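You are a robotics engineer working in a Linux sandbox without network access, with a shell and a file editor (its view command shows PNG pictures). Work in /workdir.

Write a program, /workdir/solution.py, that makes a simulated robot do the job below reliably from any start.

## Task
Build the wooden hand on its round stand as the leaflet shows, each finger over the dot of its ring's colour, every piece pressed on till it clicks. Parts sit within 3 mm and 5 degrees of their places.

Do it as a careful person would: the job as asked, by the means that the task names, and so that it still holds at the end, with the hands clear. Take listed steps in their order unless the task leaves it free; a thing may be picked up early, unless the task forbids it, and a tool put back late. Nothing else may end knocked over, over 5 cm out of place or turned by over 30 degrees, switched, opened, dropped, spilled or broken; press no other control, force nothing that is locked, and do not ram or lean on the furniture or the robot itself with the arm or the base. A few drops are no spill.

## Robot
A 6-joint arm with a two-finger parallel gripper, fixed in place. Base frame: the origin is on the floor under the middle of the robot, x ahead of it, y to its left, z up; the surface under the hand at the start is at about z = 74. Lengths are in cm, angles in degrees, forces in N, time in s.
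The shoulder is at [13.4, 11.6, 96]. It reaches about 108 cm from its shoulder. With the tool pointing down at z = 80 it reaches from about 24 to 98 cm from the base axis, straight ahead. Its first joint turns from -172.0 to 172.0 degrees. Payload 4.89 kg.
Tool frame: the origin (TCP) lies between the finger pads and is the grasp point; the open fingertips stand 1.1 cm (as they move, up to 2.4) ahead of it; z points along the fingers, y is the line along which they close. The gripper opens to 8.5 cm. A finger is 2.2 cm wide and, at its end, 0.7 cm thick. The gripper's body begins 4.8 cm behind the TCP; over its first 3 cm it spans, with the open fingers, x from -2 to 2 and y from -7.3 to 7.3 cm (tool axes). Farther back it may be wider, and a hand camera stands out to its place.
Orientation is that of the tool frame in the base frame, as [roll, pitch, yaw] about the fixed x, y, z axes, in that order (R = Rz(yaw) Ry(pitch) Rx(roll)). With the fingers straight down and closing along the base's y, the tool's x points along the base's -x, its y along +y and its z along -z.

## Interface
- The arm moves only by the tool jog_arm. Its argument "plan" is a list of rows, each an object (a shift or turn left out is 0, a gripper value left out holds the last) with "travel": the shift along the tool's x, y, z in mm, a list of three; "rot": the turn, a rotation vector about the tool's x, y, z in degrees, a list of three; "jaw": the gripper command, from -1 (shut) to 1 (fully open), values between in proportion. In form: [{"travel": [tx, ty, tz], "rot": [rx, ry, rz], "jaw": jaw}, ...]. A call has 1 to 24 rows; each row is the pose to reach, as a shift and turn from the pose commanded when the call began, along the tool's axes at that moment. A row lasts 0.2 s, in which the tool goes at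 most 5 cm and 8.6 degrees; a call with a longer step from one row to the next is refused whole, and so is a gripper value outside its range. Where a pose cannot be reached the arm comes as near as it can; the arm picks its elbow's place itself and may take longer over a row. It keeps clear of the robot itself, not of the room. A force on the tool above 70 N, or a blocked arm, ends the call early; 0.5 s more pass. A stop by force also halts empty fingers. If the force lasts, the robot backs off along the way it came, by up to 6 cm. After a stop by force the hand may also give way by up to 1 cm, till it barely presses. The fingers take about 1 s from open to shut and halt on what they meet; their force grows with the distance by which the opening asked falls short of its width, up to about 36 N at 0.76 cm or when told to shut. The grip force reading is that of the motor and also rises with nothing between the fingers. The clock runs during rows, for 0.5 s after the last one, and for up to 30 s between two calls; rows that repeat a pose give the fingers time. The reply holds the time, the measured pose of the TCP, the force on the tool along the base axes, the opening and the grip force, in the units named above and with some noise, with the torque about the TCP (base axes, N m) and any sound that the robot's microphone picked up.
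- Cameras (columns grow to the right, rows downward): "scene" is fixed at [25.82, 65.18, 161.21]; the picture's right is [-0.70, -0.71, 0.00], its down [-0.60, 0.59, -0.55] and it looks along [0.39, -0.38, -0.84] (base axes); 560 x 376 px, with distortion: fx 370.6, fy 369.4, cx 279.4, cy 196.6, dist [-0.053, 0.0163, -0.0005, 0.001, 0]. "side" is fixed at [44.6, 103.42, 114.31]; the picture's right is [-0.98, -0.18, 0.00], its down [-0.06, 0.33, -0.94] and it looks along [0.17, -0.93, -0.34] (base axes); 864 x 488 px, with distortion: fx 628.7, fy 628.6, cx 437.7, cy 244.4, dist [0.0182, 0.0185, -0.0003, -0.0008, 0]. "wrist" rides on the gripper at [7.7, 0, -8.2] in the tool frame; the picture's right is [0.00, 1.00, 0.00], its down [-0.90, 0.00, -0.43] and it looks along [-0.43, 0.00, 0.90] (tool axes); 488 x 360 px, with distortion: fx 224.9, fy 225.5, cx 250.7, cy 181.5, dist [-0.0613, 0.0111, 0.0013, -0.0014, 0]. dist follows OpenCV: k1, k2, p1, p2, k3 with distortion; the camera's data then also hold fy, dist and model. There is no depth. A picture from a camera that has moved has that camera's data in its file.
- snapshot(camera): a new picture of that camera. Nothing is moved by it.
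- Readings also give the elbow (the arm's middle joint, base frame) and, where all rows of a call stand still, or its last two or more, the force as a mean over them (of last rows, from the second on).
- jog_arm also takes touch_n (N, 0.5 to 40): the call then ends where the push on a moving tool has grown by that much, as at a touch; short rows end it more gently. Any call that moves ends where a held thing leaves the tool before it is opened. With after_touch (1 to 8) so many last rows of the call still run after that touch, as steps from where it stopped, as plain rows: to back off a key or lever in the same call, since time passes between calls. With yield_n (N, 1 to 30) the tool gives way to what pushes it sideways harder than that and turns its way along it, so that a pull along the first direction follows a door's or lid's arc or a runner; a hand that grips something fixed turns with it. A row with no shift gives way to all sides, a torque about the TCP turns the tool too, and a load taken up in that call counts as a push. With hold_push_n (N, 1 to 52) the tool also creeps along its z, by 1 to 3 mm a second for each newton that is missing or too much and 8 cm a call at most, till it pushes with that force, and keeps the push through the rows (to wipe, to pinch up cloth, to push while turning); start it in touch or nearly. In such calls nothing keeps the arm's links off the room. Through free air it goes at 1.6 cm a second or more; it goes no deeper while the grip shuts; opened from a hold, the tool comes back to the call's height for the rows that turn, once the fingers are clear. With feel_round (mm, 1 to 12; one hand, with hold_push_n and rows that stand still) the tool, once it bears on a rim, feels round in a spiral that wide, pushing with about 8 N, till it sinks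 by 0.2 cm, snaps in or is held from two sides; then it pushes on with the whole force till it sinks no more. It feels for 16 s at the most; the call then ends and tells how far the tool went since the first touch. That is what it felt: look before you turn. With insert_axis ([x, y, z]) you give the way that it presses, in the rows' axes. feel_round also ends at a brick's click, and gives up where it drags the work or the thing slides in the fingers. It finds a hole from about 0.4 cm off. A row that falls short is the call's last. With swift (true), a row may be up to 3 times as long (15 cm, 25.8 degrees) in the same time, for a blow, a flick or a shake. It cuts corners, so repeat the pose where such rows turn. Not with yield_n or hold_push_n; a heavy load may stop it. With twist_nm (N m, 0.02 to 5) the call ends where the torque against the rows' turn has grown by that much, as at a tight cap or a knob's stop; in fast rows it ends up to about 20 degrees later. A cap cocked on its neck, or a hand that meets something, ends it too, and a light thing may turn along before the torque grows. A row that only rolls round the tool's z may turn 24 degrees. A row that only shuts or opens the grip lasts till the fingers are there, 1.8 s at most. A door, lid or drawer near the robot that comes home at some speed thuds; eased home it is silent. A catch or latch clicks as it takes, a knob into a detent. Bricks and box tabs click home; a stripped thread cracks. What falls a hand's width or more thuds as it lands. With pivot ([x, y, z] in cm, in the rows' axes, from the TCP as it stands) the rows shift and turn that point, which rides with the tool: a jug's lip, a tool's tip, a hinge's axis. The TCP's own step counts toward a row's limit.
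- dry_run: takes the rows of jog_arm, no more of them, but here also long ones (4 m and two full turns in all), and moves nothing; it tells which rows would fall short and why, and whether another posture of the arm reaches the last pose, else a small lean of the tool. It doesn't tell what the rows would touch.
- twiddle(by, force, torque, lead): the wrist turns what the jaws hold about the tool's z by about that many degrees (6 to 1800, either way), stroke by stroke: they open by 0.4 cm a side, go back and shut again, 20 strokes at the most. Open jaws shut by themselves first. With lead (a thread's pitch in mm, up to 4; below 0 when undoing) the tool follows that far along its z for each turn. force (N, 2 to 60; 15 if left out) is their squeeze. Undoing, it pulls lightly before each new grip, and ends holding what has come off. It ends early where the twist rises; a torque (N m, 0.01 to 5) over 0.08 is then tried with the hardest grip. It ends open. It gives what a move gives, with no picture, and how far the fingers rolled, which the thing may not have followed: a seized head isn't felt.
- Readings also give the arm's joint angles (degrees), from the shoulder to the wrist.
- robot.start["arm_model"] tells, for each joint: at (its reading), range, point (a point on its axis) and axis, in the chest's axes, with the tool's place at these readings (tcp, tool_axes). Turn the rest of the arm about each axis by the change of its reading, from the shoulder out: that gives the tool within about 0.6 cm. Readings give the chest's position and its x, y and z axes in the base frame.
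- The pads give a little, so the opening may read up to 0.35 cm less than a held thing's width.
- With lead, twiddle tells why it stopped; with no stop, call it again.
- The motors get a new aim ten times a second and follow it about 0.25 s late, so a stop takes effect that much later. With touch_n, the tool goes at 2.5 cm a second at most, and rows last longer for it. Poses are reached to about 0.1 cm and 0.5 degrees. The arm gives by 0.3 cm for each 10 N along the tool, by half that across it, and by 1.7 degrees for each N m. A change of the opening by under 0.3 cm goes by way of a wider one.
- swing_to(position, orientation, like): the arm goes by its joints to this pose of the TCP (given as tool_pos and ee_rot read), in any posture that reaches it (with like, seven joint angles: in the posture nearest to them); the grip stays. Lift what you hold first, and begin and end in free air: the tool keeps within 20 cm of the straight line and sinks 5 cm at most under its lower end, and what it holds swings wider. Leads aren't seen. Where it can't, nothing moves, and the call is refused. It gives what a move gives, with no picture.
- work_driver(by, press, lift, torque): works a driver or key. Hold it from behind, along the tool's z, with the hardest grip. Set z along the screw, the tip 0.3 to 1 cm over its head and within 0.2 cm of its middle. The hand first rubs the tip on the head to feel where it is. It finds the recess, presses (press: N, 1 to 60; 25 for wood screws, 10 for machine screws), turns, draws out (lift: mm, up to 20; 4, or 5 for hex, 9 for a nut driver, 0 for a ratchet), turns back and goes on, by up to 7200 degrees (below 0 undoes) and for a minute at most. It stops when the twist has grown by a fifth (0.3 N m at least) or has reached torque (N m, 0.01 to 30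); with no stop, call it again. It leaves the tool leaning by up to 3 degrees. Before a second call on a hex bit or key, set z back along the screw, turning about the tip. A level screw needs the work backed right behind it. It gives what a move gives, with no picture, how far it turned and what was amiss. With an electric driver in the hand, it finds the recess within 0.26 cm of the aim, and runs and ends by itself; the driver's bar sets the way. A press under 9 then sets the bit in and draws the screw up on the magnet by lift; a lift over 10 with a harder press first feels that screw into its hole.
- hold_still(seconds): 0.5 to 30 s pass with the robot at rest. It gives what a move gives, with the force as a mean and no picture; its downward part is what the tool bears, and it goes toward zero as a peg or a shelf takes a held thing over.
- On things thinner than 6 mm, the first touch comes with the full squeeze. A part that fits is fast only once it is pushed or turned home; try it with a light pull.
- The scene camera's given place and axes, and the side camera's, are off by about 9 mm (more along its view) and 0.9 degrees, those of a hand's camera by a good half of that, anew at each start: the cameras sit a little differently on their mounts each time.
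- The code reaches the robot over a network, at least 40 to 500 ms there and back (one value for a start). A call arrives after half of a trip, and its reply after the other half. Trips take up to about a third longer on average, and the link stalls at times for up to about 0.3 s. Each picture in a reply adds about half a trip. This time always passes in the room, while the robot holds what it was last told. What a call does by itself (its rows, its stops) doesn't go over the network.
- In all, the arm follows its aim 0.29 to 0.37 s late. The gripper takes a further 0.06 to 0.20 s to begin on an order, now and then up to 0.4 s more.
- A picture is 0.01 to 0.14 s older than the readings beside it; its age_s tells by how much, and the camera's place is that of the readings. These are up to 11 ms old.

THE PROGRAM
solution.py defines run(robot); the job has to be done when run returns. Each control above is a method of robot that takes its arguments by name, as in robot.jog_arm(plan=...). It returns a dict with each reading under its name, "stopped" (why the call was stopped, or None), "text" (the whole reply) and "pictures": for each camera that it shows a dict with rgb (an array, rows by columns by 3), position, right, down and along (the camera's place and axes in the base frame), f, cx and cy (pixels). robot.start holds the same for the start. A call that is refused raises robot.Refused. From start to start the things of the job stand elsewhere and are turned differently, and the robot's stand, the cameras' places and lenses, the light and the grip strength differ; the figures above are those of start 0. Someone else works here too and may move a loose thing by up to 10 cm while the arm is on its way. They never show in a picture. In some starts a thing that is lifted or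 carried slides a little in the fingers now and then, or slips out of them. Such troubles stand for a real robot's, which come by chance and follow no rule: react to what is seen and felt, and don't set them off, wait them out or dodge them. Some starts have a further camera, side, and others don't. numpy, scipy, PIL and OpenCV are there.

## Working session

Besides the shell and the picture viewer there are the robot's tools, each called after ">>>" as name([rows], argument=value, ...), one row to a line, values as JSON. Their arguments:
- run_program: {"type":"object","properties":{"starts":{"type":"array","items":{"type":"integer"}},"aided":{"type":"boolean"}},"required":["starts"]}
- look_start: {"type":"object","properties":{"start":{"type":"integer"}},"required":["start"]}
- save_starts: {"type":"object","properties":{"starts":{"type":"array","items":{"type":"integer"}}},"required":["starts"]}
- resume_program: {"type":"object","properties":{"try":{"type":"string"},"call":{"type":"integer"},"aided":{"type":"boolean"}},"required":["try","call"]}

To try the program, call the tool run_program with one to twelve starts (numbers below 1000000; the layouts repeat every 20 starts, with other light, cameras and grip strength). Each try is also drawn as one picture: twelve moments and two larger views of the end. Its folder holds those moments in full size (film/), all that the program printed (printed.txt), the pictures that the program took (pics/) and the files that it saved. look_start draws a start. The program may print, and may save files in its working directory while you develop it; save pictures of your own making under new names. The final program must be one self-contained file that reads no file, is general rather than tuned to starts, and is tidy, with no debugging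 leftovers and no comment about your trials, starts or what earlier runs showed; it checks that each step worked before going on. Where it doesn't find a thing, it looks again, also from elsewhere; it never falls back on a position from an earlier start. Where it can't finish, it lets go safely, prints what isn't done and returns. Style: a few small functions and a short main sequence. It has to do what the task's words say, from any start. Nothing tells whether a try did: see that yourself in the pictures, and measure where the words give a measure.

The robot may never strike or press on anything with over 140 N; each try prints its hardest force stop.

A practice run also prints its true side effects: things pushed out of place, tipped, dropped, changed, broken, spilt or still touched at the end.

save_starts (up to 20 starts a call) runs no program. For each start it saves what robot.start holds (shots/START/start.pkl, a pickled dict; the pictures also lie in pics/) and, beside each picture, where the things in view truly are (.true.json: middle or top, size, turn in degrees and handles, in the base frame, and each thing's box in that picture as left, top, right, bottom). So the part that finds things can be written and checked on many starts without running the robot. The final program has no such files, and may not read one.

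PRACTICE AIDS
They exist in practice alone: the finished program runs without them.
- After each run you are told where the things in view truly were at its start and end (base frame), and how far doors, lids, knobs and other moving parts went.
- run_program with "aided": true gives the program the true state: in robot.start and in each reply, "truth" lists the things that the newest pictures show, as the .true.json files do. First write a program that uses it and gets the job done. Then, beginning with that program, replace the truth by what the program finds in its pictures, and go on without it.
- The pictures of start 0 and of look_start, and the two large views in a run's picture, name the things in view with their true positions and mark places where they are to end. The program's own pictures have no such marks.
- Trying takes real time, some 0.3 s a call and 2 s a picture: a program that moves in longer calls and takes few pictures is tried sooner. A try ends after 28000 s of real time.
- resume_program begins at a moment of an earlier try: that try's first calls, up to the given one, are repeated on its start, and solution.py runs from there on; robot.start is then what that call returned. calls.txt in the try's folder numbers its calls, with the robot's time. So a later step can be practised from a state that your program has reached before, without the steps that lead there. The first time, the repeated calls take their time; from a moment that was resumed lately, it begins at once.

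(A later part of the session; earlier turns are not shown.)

View /workdir/v/a.png

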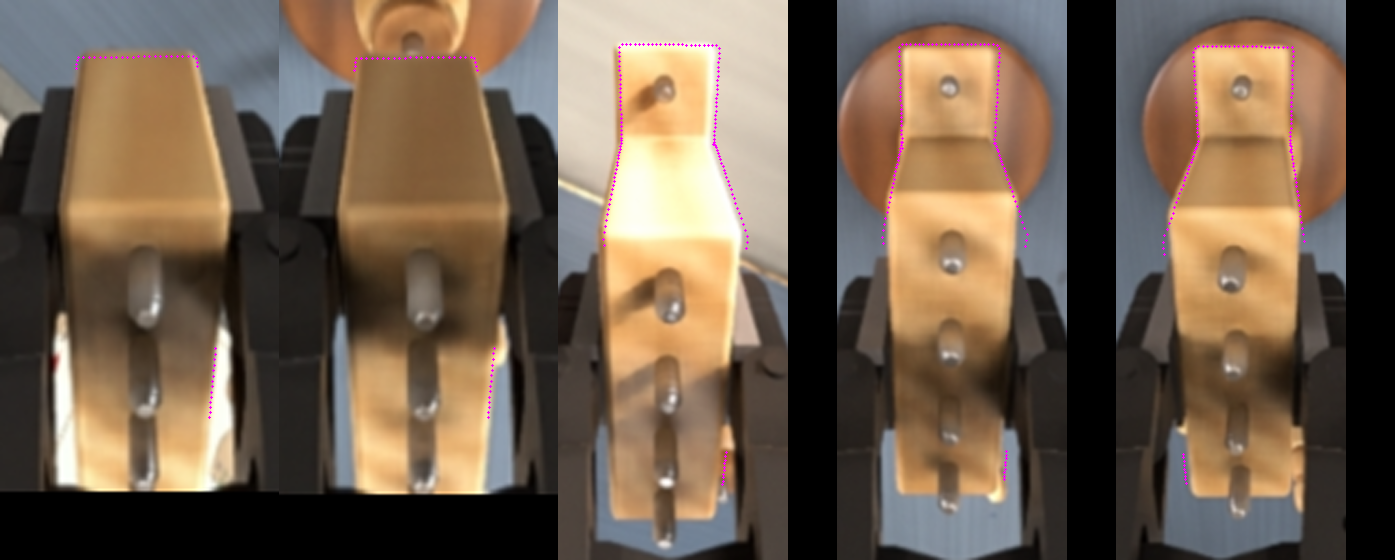

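```bash
cd /workdir && wc -l src/*.py && cat src/a_geo.py src/b_parts.py src/c_arm.py
```

```text
   96 src/a_geo.py
   78 src/b_parts.py
  137 src/c_arm.py
  180 src/d_vision.py
  149 src/e_site.py
  165 src/f_rig.py
  114 src/g_plan.py
  160 src/h_act.py
 1079 total
"""Build the wooden hand on its round stand.

Lengths are in cm and angles in degrees. A pose is a 4x4 matrix in the base frame.
A part's own frame sits at the mouth of its hole, z up, with the thumb's side at -x.
"""
from copy import copy
from dataclasses import dataclass
from functools import lru_cache
from itertools import permutations, product

import cv2
import numpy as np
from numpy.linalg import inv, norm
from scipy import ndimage
from scipy.spatial import ConvexHull, cKDTree
from scipy.spatial.transform import Rotation


class Trouble(Exception):
    """A step did not work; the message says what was seen or felt."""


# ---------------------------------------------------------------- geometry

UP = np.array([0, 0, 1])


def frame(at=(0, 0, 0), roll=0, pitch=0, yaw=0):
    pose = np.eye(4)
    pose[:3, :3] = Rotation.from_euler("xyz", [roll, pitch, yaw], degrees=True).as_matrix()
    pose[:3, 3] = at
    return pose


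def apply(pose, points):
    return np.asarray(points) @ pose[:3, :3].T + pose[:3, 3]


def placed(pose, pieces):
    return [apply(pose, piece) for piece in pieces]


def nudged(pose, step):
    """The pose shifted by step[:3] and turned about its origin by step[3:] (radians)."""
    out = pose.copy()
    out[:3, :3] = cv2.Rodrigues(np.array(step[3:], float))[0] @ pose[:3, :3]
    out[:3, 3] += step[:3]
    return out


def turned(pose, turn, about):
    """The pose turned by a rotation vector about one of its own points."""
    out = nudged(pose, [0, 0, 0, *turn])
    return nudged(out, [*(apply(pose, about) - apply(out, about)), 0, 0, 0])


def step_between(a, b):
    return np.r_[b[:3, 3] - a[:3, 3], Rotation.from_matrix(b[:3, :3] @ a[:3, :3].T).as_rotvec()]


def raised(pose, height):
    return nudged(pose, [0, 0, height, 0, 0, 0])


def heading(vector):
    return np.degrees(np.arctan2(vector[1], vector[0]))


def angle(a, b):
    return np.degrees(np.arctan2(norm(np.cross(a, b)), np.dot(a, b)))


def lathe(*profile, x=0.0, sides=24):
    turn = np.arange(sides) * 2 * np.pi / sides
    return np.vstack([np.c_[x + r * np.cos(turn), r * np.sin(turn), np.full(sides, z)] for r, z in profile])


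def box(xs, ys, zs):
    return np.array(list(product(xs, ys, zs)), float)


def slab(half, *outline):
    return np.array([(x, y, z) for x, z in outline for y in (-half, half)], float)


def skin(pieces, spacing):
    """Points all over the surface of some convex pieces."""
    points = list(pieces)
    for piece in pieces:
        ticks = [np.linspace(a, b, int((b - a) / spacing) + 2) for a, b in zip(piece.min(0), piece.max(0))]
        grid, faces = box(*ticks), ConvexHull(piece).equations
        depth = (grid @ faces[:, :3].T + faces[:, 3]).max(1)
        points.append(grid[(depth < 1e-6) & (depth > -0.8 * spacing)])
    return np.vstack(points)


# ---------------------------------------------------------------- the kit

TABLE_HEIGHT, BOARD_SIZE, BOARD_THICK = 74, np.array([30, 80]), 0.8
STAND_RADIUS, STAND_HEIGHT, WRIST_TOP, RING_TOP = 5.5, 1.8, 4.7, 1.08
PALM_TOP, FINGER_PINS, THUMB_PIN, DOT_HEIGHT = 7.2, (-2.85, -0.95, 0.95, 2.85), (-5.1, 2.3), 6.25
TINTS = {"red": (0.75, -0.12), "green": (-0.42, -0.42), "blue": (-0.12, 0.35), "black": (0.1, -0.06),
         "wood": (0.25, -0.3)}  # log(red / green), log(blue / green)
UPRIGHT, ON_SIDE, ON_FACE = [frame()], [frame(pitch=90)], [frame(roll=90), frame(roll=-90)]


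LEANS = (0, 15, -15, 30, -30, -45, -60, -70, -80, -90, -105, -120, -135, 90, 75, 105, 60, 120, 45, 135)
DEPTHS = (1.3, 1.8, 2.05, 2.25, 2.45)


@dataclass(eq=False)
class Hold:
    """A way to hold a part. The pads meet it at the origin of `grip` and close along its y."""
    grip: np.ndarray
    width: float
    depths: tuple  # how far ahead of the TCP the pads may meet it
    leans: tuple = LEANS  # of the tool about the closing line, from straight down the grip's z
    seating_leans: tuple = ()  # those with which the part may be pressed on


@dataclass(eq=False)
class Part:
    """Convex pieces of wood and of trim (rings, pins), the ways it can rest and the ways to hold it."""
    name: str
    wood: list
    trim: list
    rests: list = ()
    holds: list = ()
    round: bool = False
    colour: str = "wood"

    def __post_init__(self):
        self.points = skin(self.wood + self.trim, 0.25)
        self.middle = skin(self.wood, 0.25).mean(0)


def pin(x, z, length=1.0):
    return lathe((0.25, z), (0.25, z + length), x=x, sides=8)


def finger(colour, length):
    low, high, top = 0.39 * length, 0.68 * length, length + 0.15
    wood = [lathe((0.77, RING_TOP), (0.77, low - 0.05)), lathe((0.7, low + 0.35), (0.7, high - 0.05)),
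            lathe((0.63, high + 0.35), (0.63, top - 0.75), (0.5, top - 0.3), (0.28, top - 0.08), (0.05, top))]
    holds = [Hold(frame((0, 0, 3)), 1.5, DEPTHS, seating_leans=(0,)),
             Hold(frame((0, 0, 1.2)), 1.55, DEPTHS[1:]), Hold(frame((0, 0, length - 1.1)), 1.3, DEPTHS[1:]),
             Hold(frame((0, 0, top / 2), roll=90), top, (0.8, 1.1), (0,))]
    return Part(f"{colour}-ringed finger", wood, [lathe((0.8, 0), (0.8, RING_TOP))],
                UPRIGHT + ON_SIDE, holds, True, colour)


STAND = Part("stand", [lathe((5.5, -0.4), (5.45, -0.3), sides=64)], [lathe((5.5, -1.8), (5.5, 0)), pin(0, 0, 1.2)])
WRIST = Part("wrist", [lathe((2.29, 0.1), (2.14, 2.05), (1.89, 3.45), sides=32), lathe((1.68, 3.6), (1.35, 4.7))],
             [pin(0, WRIST_TOP, 1.2)], UPRIGHT + [frame(pitch=97)],
             [Hold(frame((0, 0, 1.8)), 4.4, (1.0, 1.7), seating_leans=(0, 15, -15)),
              Hold(frame((0, 0, 4.1)), 2.95, (2.0,), (0,), (0,)),
              Hold(frame((0, 0, 2.95), roll=90), 5.9, (0.9,), (0,))], True)
PALM = Part("palm", [slab(1.17, (-1.83, 0.14), (1.83, 0.14), (3.69, 3.07), (3.69, 7.2), (-3.69, 7.2), (-3.69, 2.3)),
                     slab(1.17, (-1.83, 0.14), (1.83, 0.14), (-3.69, 2.34), (-5.94, 2.34), (-5.94, 1.7))],
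            [pin(x, PALM_TOP) for x in FINGER_PINS] + [pin(*THUMB_PIN)], UPRIGHT + ON_FACE + ON_SIDE,
            [Hold(frame((x, 0, 4.6), yaw=yaw), 2.4, (0.8, 1.9), seating_leans=() if x else (0, 15, -15))
             for x in (0, -2, 2) for yaw in (0, 180)]
            + [Hold(frame((0, 0, 5.2), yaw=yaw), 7.4, (0.7, 1.0, 1.3)) for yaw in (90, -90)])
THUMB_TIP = lathe((0.82, 0.3), (0.81, 1.89), (0.72, 2.49), (0.46, 2.93), (0.05, 3.09))
THUMB = Part("thumb", [lathe((0.86, 0.08), (0.9, 2.12)), apply(frame((0, 0, 2.5), pitch=-27.5), THUMB_TIP)],
             [], UPRIGHT + ON_FACE,
             [Hold(frame((-0.5, 0, 2.3)), 1.75, (1.3,), (20, 10, 30, 0, -15, -30, -60), (20, 10, 30)),
              Hold(frame((-0.5, 0, 2.3), yaw=180), 1.75, (1.3,), (-35, -15, 0, 15, 30, -60), (-35,))]
             + [Hold(frame((0, 0, 1.3), yaw=yaw), 1.75, DEPTHS[1:], (-55, -62, *LEANS[7:])) for yaw in (90, -90)]
             + [Hold(frame((-0.7, 0, 3.85), pitch=-27.5) @ frame(yaw=yaw), 1.65, DEPTHS[1:]) for yaw in (90, -90)])
FINGERS = [finger("black", 7.5), finger("green", 6.9), finger("red", 6.6), finger("blue", 5.3)]
LEAFLET_ORDER = [WRIST, PALM, *FINGERS, THUMB]


# ---------------------------------------------------------------- the arm

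OPEN = 8.5


def pad_tip(gap):
    """How far the fingertips stand ahead of the TCP at this opening."""
    return np.sqrt(5.7 ** 2 - (gap / 2 - 0.62) ** 2) - 3.3


def gripper_fingers(gap):
    tip, y = pad_tip(gap), gap / 2
    pad = np.vstack([box((-1.1, 1.1), (y, y + 0.75), (tip, tip - 3.8)), box((-0.8, 0.8), [y + 1.5], [tip - 3.8])])
    link = np.vstack([box((-1.95, 1.95), (y + 0.2, y + 3), [tip - 3.8]), box((-1.95, 1.95), (y / 2, y + 3), [-5])])
    return [pad, pad * [1, -1, 1], link, link * [1, -1, 1]]


GRIPPER_BODY = [box((-2.4, 2.4), (-7.6, 7.6), (-10, -4.7)), box((-5.8, 7), (-4.2, 4.2), (-13.5, -7.4)),
                box((5.8, 11), (-2.3, 2.3), (-12.5, -7.1)), lathe((4.4, -20), (4.4, -10))]


@lru_cache
def body_points():
    return skin(GRIPPER_BODY, 1.0)


@lru_cache
def gripper_points(gap):
    return np.vstack([skin(gripper_fingers(gap), 0.4), body_points()])


class Arm:
    """Kinematics, moves and the readings that come back from them."""

    def __init__(self, robot):
        self.robot, model = robot, robot.start["arm_model"]
        chest = frame(robot.start["chest position"])
        chest[:3, :3] = np.transpose(robot.start["chest axes"])
        self.joints = [k for k, (low, high) in enumerate(model["range"]) if high > low]
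        self.limits = np.array(model["range"])[self.joints]
        self.points = apply(chest, model["point"])[self.joints]
        self.axes = np.array(model["axis"])[self.joints] @ chest[:3, :3].T
        self.heard = ""
        self.read(robot.start)
        self.home, self.home_pose, self.aim = self.angles, self.pose, self.pose

    def read(self, reply):
        self.pose = frame(reply["tool_pos"], *reply["ee_rot"])
        self.angles = np.array(reply["joint angles"])[self.joints]
        self.gap, self.force = reply["finger_gap"], np.array(reply["wrist_force"])
        self.heard += " ".join(line for line in reply["text"].splitlines() if "heard" in line)

    def forward(self, angles):
        """The tool's pose, and a point and the axis of each joint."""
        moved, points, axes = np.eye(4), [], []
        for point, axis, turn in zip(self.points, self.axes, np.radians(angles - self.home)):
            points.append(apply(moved, point))
            axes.append(moved[:3, :3] @ axis)
            joint = nudged(np.eye(4), np.r_[0, 0, 0, axis * turn])
            joint[:3, 3] = point - joint[:3, :3] @ point
            moved = moved @ joint
        return moved @ self.home_pose, np.array(points), np.array(axes)

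    def solve(self, pose):
        """Joint angles for a pose in the arm's usual posture, or None if it is out of reach."""
        angles, weight = self.home.copy(), np.array([1, 1, 1, 25, 25, 25])
        swing = heading(pose[:3, 3] - self.points[0]) - heading(self.home_pose[:3, 3] - self.points[0])
        angles[0] += swing
        angles[5] += swing - heading(pose[:3, 1]) + heading(self.home_pose[:3, 1])
        for _ in range(20):
            now, points, axes = self.forward(angles)
            error = step_between(now, pose) * weight
            if norm(error) < 0.02:
                angles[5] = (angles[5] + 180) % 360 - 180
                within = (angles > self.limits[:, 0] + 4).all() and (angles < self.limits[:, 1] - 4).all()
                return angles if within and angles[2] > 18 and 20 < abs(angles[4]) < 160 else None
            jacobian = np.c_[np.cross(axes, now[:3, 3] - points), axes] * weight
            turn = np.degrees(np.linalg.solve(jacobian @ jacobian.T + np.eye(6), jacobian @ error))
            angles += turn / max(1, abs(turn).max() / 25)
        return None

    def underside(self, angles):
        """Points under the forearm and the wrist's housings."""
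        tool, points, _ = self.forward(angles)
        knots = [*points[2:5], apply(tool, [0, 0, -24])]
        spine = np.vstack([np.linspace(a, b, int(norm(b - a) / 2) + 2) for a, b in zip(knots, knots[1:])])
        ball = lathe((2, -6.3), (4.2, -5), (6.3, -2), sides=10)
        return (spine[:, None] + ball).reshape(-1, 3)

    def jog(self, rows, **options):
        try:
            reply = self.robot.jog_arm(plan=rows, **options)
        except self.robot.Refused as refusal:
            raise Trouble(f"a move was refused: {refusal}") from refusal
        self.read(reply)
        if reply["stopped"] or "hold_push_n" in options:
            self.aim = self.pose
        return reply["stopped"]

    def follow(self, poses, stride=4.0, **options):
        """Go through the poses in straight lines; returns why the arm stopped early, or None."""
        path = [self.aim]
        for pose in poses:
            start, step = path[-1], step_between(path[-1], pose)
            count = int(max(norm(step[:3]) / stride, np.degrees(norm(step[3:])) / 8)) + 1
            path += [nudged(start, step * k / count) for k in range(1, count + 1)]
        for first in range(1, len(path), 21):
            steps = [step_between(np.eye(4), inv(path[first - 1]) @ pose) for pose in path[first:first + 21]]
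            rows = [{"travel": (s[:3] * 10).tolist(), "rot": np.degrees(s[3:]).tolist()} for s in steps]
            stopped = self.jog(rows + rows[-1:] * 3, **options)
            if stopped:
                return stopped
        miss = step_between(path[-1], self.pose)
        self.aim = nudged(path[-1], miss * 0.25) if norm(miss[:3]) < 0.5 else self.pose
        return None

    def move(self, poses, **options):
        stopped = self.follow(poses, **options)
        if stopped:
            raise Trouble(f"the move stopped early: {stopped}")

    def settle(self, pose):
        """Creep to a pose by the readings."""
        for _ in range(4):
            miss = step_between(self.pose, pose)
            if norm(miss[:2]) < 0.04:
                break
            self.move([nudged(self.aim, 0.7 * miss)])

    def clicked(self):
        """Whether the last thing heard from a pin was a click, not a pop."""
        return self.heard.rfind("snap") > self.heard.rfind("pop")

    def grip(self, gap):
        self.jog([{"jaw": float(np.clip(2 * gap / OPEN - 1, -1, 1))}])
```

```bash
cd /workdir && cat src/d_vision.py src/e_site.py
```

```text
# ---------------------------------------------------------------- pictures

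def camera_pose(picture):
    pose = frame(picture["position"])
    pose[:3, :3] = Rotation.from_matrix(np.c_[picture["right"], picture["down"], picture["along"]]).as_matrix()
    return pose


def sample(image, pixels):
    pixels = pixels.astype(np.float32)
    return cv2.remap(image, pixels[..., 0], pixels[..., 1], cv2.INTER_LINEAR)


class View:
    """An undistorted picture. `fix` is the camera's mounting error, shared by all of its pictures."""

    def __init__(self, picture, fix, screens=()):
        self.given, self.fix = camera_pose(picture), fix
        self.focal, self.centre = np.array([picture["f"], picture["fy"]]), np.array([picture["cx"], picture["cy"]])
        lens = np.r_[np.c_[np.diag(self.focal), self.centre], [[0, 0, 1]]]
        size = picture["rgb"].shape[1::-1]
        maps = cv2.initUndistortRectifyMap(lens, np.array(picture["dist"], float), None, lens, size, cv2.CV_32FC1)
        self.rgb = cv2.GaussianBlur(cv2.remap(picture["rgb"].astype(np.float32), *maps, cv2.INTER_CUBIC), (0, 0), 0.6)
        r, g, b = cv2.split(self.rgb)
        self.tones = np.dstack([r - b, r - g, (r + g + b) / 6])
        self.warmth = (r - b) / (r + 12)
        glare = np.clip((r - 220) / 20, 0, 1)
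        tan = np.minimum(self.warmth, 2.8 * (g - b) / (r + 12))
        self.wood = np.clip((tan - 0.29 + 0.09 * glare) / 0.08, 0.9 * glare - 1, 1)
        self.yellowness = (g - b) / np.maximum(r - b, 10)
        self.clear = np.pad(np.ones((size[1] - 6, size[0] - 6), np.float32), 3) * ~self.covered(screens)

    @property
    def pose(self):
        return self.given @ self.fix

    def project(self, points):
        seen = apply(inv(self.pose), points)
        return seen[..., :2] / np.maximum(seen[..., 2:], 0.5) * self.focal + self.centre

    def covered(self, pieces):
        mask = np.zeros(self.wood.shape, np.uint8)
        for piece in pieces:
            cv2.fillConvexPoly(mask, cv2.convexHull(self.project(piece).round().astype(np.int32)), 1)
        return mask > 0

    def apart_from(self, stand, pieces=()):
        """This view with the stand's redder wood taken as background and some other pieces blanked out."""
        view, disc = copy(self), self.covered([] if stand is None else placed(stand, STAND.trim[:1]))
        bare = disc & (self.wood > 0.5) & (self.clear > 0)
        if bare.any():
            paler = (self.yellowness - np.percentile(self.yellowness[bare], 25) - 0.06) / 0.03
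            near = ndimage.binary_dilation(disc, iterations=2)
            view.wood = np.where(near, np.clip(paler, -1, self.wood), self.wood).astype(np.float32)
        view.clear = self.clear * ~self.covered(pieces)
        return view

    def read(self, image, points):
        """The image's values at a grid of points in space; NaN where they are hidden or out of the picture."""
        pixels = self.project(points)
        return np.where(sample(self.clear, pixels) > 0.99, sample(image, pixels), np.nan)

    def outline(self, pieces, spacing=2.5):
        """The joint silhouette of convex pieces: points, their pixels, outward normals, and the share in sight."""
        rows, hulls = [], []
        for index, piece in enumerate(pieces):
            pixels = self.project(piece)
            order = cv2.convexHull(pixels.astype(np.float32), returnPoints=False)[:, 0]
            loop = np.c_[piece, pixels][np.r_[order, order[0]]]
            edges = np.diff(loop, axis=0)
            lengths = norm(edges[:, 3:], axis=1) + 1e-9
            normals = edges[:, [4, 3]] * [1, -1] / lengths[:, None]
            ends = np.cumsum(lengths)
            along = np.linspace(0, ends[-1], int(np.clip(ends[-1] / spacing, 8, 300)), endpoint=False)
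            k = np.searchsorted(ends, along)
            points = loop[k + 1] - edges[k] * ((ends[k] - along) / lengths[k])[:, None]
            rows.append(np.c_[points, normals[k], np.full(len(k), index)])
            hulls.append((normals, (normals * loop[1:, 3:]).sum(1)))
        rows = np.vstack(rows)
        for index, (normals, offsets) in enumerate(hulls):
            rows = rows[(rows[:, 7] == index) | (((rows[:, 3:5] + rows[:, 5:7]) @ normals.T - offsets).max(1) > 0.3)]
        shown = sample(self.clear, rows[None, :, 3:5])[0] > 0.99
        return rows[shown, :3], self.project(rows[shown, :3]), rows[shown, 5:7], shown.mean()

    def edges(self, pixels, normals, reach):
        """How far along each normal the wood ends, and how clearly (0 to 1)."""
        steps = np.arange(-reach - 3, reach + 3.1, 0.5)
        lines = pixels[:, None] + normals[:, None] * steps[:, None]
        tones, wood = sample(self.tones, lines), np.cumsum(sample(self.wood, lines), axis=1)
        change = norm(tones[:, 6:-4] - tones[:, 4:-6], axis=2)
        drop = (2 * wood[:, 5:-5] - wood[:, :-10] - wood[:, 10:]) / 10
        steps = steps[5:-5]
        merit = np.sqrt(change) * np.clip(0.35 + drop, 0.05, 1) * np.exp(-0.5 * (steps / (reach + 1)) ** 2)
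        best, rows = merit[:, 1:-1].argmax(1) + 1, np.arange(len(pixels))
        for _ in range(2):
            best = np.clip(best + change[rows[:, None], best[:, None] + [-1, 0, 1]].argmax(1) - 1, 1, len(steps) - 2)
        before, peak, after = (change[rows, best + k] for k in (-1, 0, 1))
        offset = steps[best] + np.clip(0.25 * (after - before) / (2 * peak - before - after + 1e-6), -0.5, 0.5)
        return offset, np.clip(peak / 8 - 0.25, 0, 1) * np.clip(0.5 + drop[rows, best], 0.1, 1)


def fit(pieces, pose, views, give, reaches=(6, 4, 3, 2, 2, 2)):
    """Pull a shape's outline onto the edges in the views; returns its pose and the share of outline that matches.

    `give` holds the expected errors of the pose (3 shifts, 3 turns) and, if wanted, those of the camera's mounting.
    """
    give = np.r_[give * (6 if len(give) == 1 else 1), [1e-6] * 6][:12] * np.radians([57.3, 57.3, 57.3, 1, 1, 1] * 2)
    moved, match = np.zeros(12), 0.0
    for reach in reaches:
        rows, offsets, weights, shown = [], [], [], 0
        for view in views:
            points, pixels, normals, share = view.outline(placed(pose, pieces))
            shown += share
            if len(points):
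                seen = apply(inv(view.pose), points)
                slope = np.c_[normals, -(normals * seen[:, :2]).sum(1) / seen[:, 2]] * view.focal[0] / seen[:, 2:]
                push = slope @ view.pose[:3, :3].T
                rows.append(np.c_[push, np.cross(points - pose[:3, 3], push), -slope, -np.cross(seen, slope)])
                offset, clarity = view.edges(pixels, normals, reach)
                offsets.append(offset)
                weights.append(clarity)
        if not rows:
            return pose, 0.0
        rows, offsets, clarity = np.vstack(rows), np.concatenate(offsets), np.concatenate(weights)
        step = np.zeros(12)
        for width in (reach / 2, reach / 3, reach / 4):
            weight = clarity / (1 + ((offsets - rows @ step) / width) ** 2) / reach ** 2
            step = np.linalg.solve(rows.T * weight @ rows + np.diag(give ** -2.0), rows.T * weight @ offsets - moved / give ** 2)
        moved += step
        pose = nudged(pose, step[:6])
        views[0].fix[:] = views[0].fix @ nudged(np.eye(4), step[6:])
        match = np.mean(clarity * np.exp(-0.5 * (offsets - rows @ step) ** 2)) * min(1, 4 * shown / len(views))
    return pose, match


def tint_errors(views, pose, points, normals):
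    """How far the colour at some points of a surface is from each known tint."""
    points, normals, colours = apply(pose, points), normals @ pose[:3, :3].T, [np.full((1, 3), 128.0)]
    for view in views:
        sight = view.pose[:3, 3] - points
        facing = (sight * normals).sum(1) > 0.3 * norm(sight, axis=1) * norm(normals, axis=1)
        shown = facing & np.isfinite(view.read(view.wood, points[None])[0])
        colours.append(sample(view.rgb, view.project(points[None]))[0][shown])
    r, g, b = np.log(np.median(np.vstack(colours), axis=0).clip(0) + 10)
    return {name: norm(np.subtract((r - g, b - g), tint)) for name, tint in TINTS.items()}


def fit_loose(part, pose, views):
    """A free part's pose near a guess, and how well its outline and its ring's colour agree with the views."""
    pose, match = fit(part.wood, pose, views, [1, 1, 0.5, 10, 10, 20], (8, 6, 4, 3, 2, 2))
    if part in FINGERS:
        ring = lathe((0.8, 0.5), (0.8, 0.65))
        errors = tint_errors(views, pose, ring, ring * [1, 1, 0])
        match *= max(0.4, 1 - 2 * (errors[part.colour] - min(errors.values())))
    return pose, match


def fit_resting(part, pose, match, views):
    """The pose made exactly level if the views allow it, which makes its turn much more certain."""
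    for rest in part.rests:
        up = pose[:3, :3] @ rest[2, :3]
        if angle(up, UP) < 10:
            level = turned(pose, np.cross(up, UP), part.middle)
            level, level_match = fit(part.wood, level, views, [0.3, 0.3, 0.3, 0.1, 0.1, 20], (4, 3, 2, 2, 2))
            if level_match > match - 0.08:
                return level
    return pose


def read_dots(views, palm):
    """The finger pin that belongs to each ring colour."""
    errors = []
    for x in FINGER_PINS:
        dot = box((x - 0.1, x + 0.1), (-1.2, 1.2), (DOT_HEIGHT - 0.1, DOT_HEIGHT + 0.1))
        errors.append(tint_errors(views, palm, dot, dot * [0, 1, 0]))
    orders = permutations(part.colour for part in FINGERS)
    order = min(orders, key=lambda colours: sum(error[colour] for error, colour in zip(errors, colours)))
    return dict(zip(order, FINGER_PINS)), sum(error[colour] for error, colour in zip(errors, order))


# ---------------------------------------------------------------- the table and what is on it

VOXEL, NOTHING = 0.4, np.empty((0, 3))


class Site:
    """The board (at table height, x towards the leaflet), the hand (top of the stand) and the loose parts."""

    def __init__(self, board):
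        self.board, self.hand = board, board @ frame((0, 0, BOARD_THICK + STAND_HEIGHT), yaw=-90)
        self.built, self.loose, self.pins = [], {}, {}
        self.clutter, self.blocked = NOTHING, []

    def seat(self, part):
        """A part's place in the hand's frame."""
        if part in FINGERS:
            return frame((self.pins[part.colour], 0, WRIST_TOP + PALM_TOP))
        if part is THUMB:
            return frame((THUMB_PIN[0], 0, WRIST_TOP + THUMB_PIN[1]))
        return frame((0, 0, WRIST_TOP if part is PALM else 0))

    def hand_pieces(self, parts):
        return [piece for part in parts for piece in placed(self.seat(part), part.wood)]

    def hand_points(self):
        return np.vstack([apply(self.hand @ self.seat(part), part.points) for part in [STAND, *self.built]])

    def ground(self, points):
        """The height of the table, the board or the stand under each point."""
        on_board = (abs(apply(inv(self.board), points)[..., :2]) < BOARD_SIZE / 2).all(-1)
        on_stand = norm(points[..., :2] - self.hand[:2, 3], axis=-1) < STAND_RADIUS
        return np.where(on_stand, self.hand[2, 3], self.board[2, 3] + BOARD_THICK * on_board)

    def terrain(self, margin, skip=None, hand=True, clutter=True, ceiling=0):
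        """A function that gives the least headroom of some points over the things here, widened by a margin."""
        points = [apply(pose, part.points) for part, pose in self.loose.items() if part is not skip]
        points = np.vstack([NOTHING] + points + [self.clutter] * clutter + [self.hand_points()] * hand)

        def cells(where):
            return tuple(((where[:, :2] - self.board[:2, 3]) * 4 + 320).astype(int).clip(0, 639).T)

        tops = np.full((640, 640), self.board[2, 3] + ceiling, np.float32)
        np.maximum.at(tops, cells(points), points[:, 2])
        tops = cv2.dilate(tops, cv2.getStructuringElement(cv2.MORPH_ELLIPSE, (2 * round(4 * margin) + 1,) * 2))

        def headroom(where):
            behind = apply(inv(self.board), where)[:, 0] - BOARD_SIZE[0] / 2
            leaflet = self.board[2, 3] + np.clip((behind - 1) * 1.4, 0, 28)
            return (where[:, 2] - np.max([tops[cells(where)], self.ground(where), leaflet], axis=0)).min()

        return headroom


def plan_grid(height):
    xs, ys = np.arange(15, 125, 0.25), np.arange(-70, 110, 0.25)
    return box(xs, ys, [height]).reshape(len(xs), len(ys), 3)


def average(layers):
    return np.nansum(layers, 0) / np.maximum(np.isfinite(layers).sum(0), 1)


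def find_board(views, table):
    """The pose of the largest blue patch on the table, and whether it is the whole board."""
    grid = plan_grid(table + BOARD_THICK)
    blue = average([view.read(np.clip(-0.4 - 20 * view.warmth, -1, 1), grid) for view in views]) > 0.1
    patches, count = ndimage.label(cv2.morphologyEx(blue.astype(np.uint8), cv2.MORPH_OPEN, np.ones((9, 9))))
    if not count:
        return None, False
    patch = grid[patches == 1 + np.bincount(patches.ravel())[1:].argmax()]
    middle, size, yaw = cv2.minAreaRect(patch[:, :2].astype(np.float32))
    yaw = (yaw + 90 * (size[0] > size[1]) + 90) % 180 - 90
    return frame((*middle, table), yaw=yaw), abs(np.sort(size) - BOARD_SIZE).max() < 4


def find_stand(site, views):
    """The hand's pose moved to the round patch of wood that is on or by the board."""
    grid = plan_grid(site.hand[2, 3] - 0.3)
    wood = average([view.read(view.wood, grid) for view in views]).astype(np.float32)
    radius = np.hypot(*np.mgrid[-30:31, -30:31]) / 4
    disc, rim = radius < STAND_RADIUS - 0.4, abs(radius - STAND_RADIUS - 1.2) < 0.7
    likeness = cv2.filter2D(wood, -1, disc / disc.sum() - rim / rim.sum())
    likeness[(abs(apply(inv(site.board), grid)[..., :2]) > BOARD_SIZE / 2 + 2).any(-1)] = -2
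    hand = site.hand.copy()
    hand[:2, 3] = grid.reshape(-1, 3)[likeness.argmax(), :2]
    return hand


def carve(site, views, middle, extent):
    """Voxels over the ground around a point, and which of them look like wood in nearly every view."""
    ticks = [np.arange(-half, half, VOXEL) for half in extent] + [np.arange(VOXEL / 2, 10, VOXEL)]
    grid = box(*ticks).reshape(*map(len, ticks), 3) + [*middle[:2], 0]
    grid[..., 2] += site.ground(grid[:, :, :1])
    votes = np.array([view.read(view.wood, grid.reshape(len(grid), -1, 3)) for view in views])
    ayes, noes = (np.nansum((sign * votes).clip(0, 1), 0).reshape(grid.shape[:3]) for sign in (1, -1))
    before_leaflet = apply(inv(site.board), grid)[..., 0] < BOARD_SIZE[0] / 2 + 6
    return grid, (ayes >= 1.5) & (noes < 0.25 * ayes) & before_leaflet


@lru_cache
def templates(part):
    """For each way that a part can rest: its pose over a foot voxel, and the voxels in it and just beside it."""
    found = []
    for rest, yaw in product(part.rests, range(0, 360, 20)):
        if yaw and part.round and rest is UPRIGHT[0]:
            continue
        pose = frame(yaw=yaw) @ rest
        pose[:3, 3] -= [*apply(pose, part.middle * [0, 0, 1])[:2], apply(pose, part.points)[:, 2].min()]
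        solid = np.zeros((48, 48, 25), bool)
        solid[tuple((apply(pose, skin(part.wood, 0.3)) / VOXEL + [24.5, 24.5, 0]).astype(int).clip(0, [47, 47, 24]).T)] = True
        gap = ndimage.distance_transform_edt(~ndimage.binary_fill_holes(solid))
        inside, beside = np.argwhere(solid) - [24, 24, 0], np.argwhere((gap > 1) & (gap < 2.5)) - [24, 24, 0]
        found.append((pose, *(cells[::len(cells) // 100 + 1] for cells in (inside, beside))))
    return found


def guesses(part, grid, solid, count=12):
    """The resting poses of a part that agree best with the wooden voxels."""
    lean, feet = np.pad(solid, ((24, 24), (24, 24), (0, 0))), np.argwhere(solid[..., :7].any(2))
    full, strides, ranked = ndimage.binary_dilation(lean), np.array(lean.strides), []
    starts = (feet + 24) @ strides[:2]
    for pose, inside, beside in templates(part):
        merit = full.ravel()[starts[:, None] + inside @ strides].mean(1) - lean.ravel()[starts[:, None] + beside @ strides].mean(1)
        while len(merit) and merit.max() > 0.3:
            foot = feet[merit.argmax()]
            ranked.append((merit.max(), nudged(pose, [*(grid[(*foot, 0)] - [0, 0, VOXEL / 2]), 0, 0, 0])))
            merit[norm(feet - foot, axis=1) < 8] = 0
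    return [pose for _, pose in sorted(ranked, key=lambda guess: -guess[0])[:count]]


def recognise(site, views, middle, extent, least):
    """The loose parts in an area, as {part: pose}, and the wood there that none of them explains."""
    views = [view.apart_from(site.hand, placed(site.hand, site.hand_pieces(site.built))) for view in views]
    grid, solid = carve(site, views, middle, extent)
    taken, found, fits = site.hand_points(), {}, []
    solid[solid] = cKDTree(taken).query(grid[solid])[0] > 0.5
    for part in [part for part in LEAFLET_ORDER if part not in site.built]:
        known = [site.loose[part]] if part in site.loose else []
        fits += [(part, *fit_loose(part, pose, views)) for pose in known + guesses(part, grid, solid)]
    for part, pose, match in sorted(fits, key=lambda entry: -entry[2]):
        points = apply(pose, part.points)
        if match > least and part not in found and np.mean(cKDTree(taken).query(points)[0] < 0.25) < 0.3:
            found[part], taken = fit_resting(part, pose, match, views), np.vstack([taken, points])
            note('seen', part.name, match, found[part]) #DEV
    standing = np.cumprod(ndimage.binary_dilation(solid, iterations=2), axis=2) > 0
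    rest = grid[solid & standing]
    return found, rest[cKDTree(taken).query(rest)[0] > 1.5]
```

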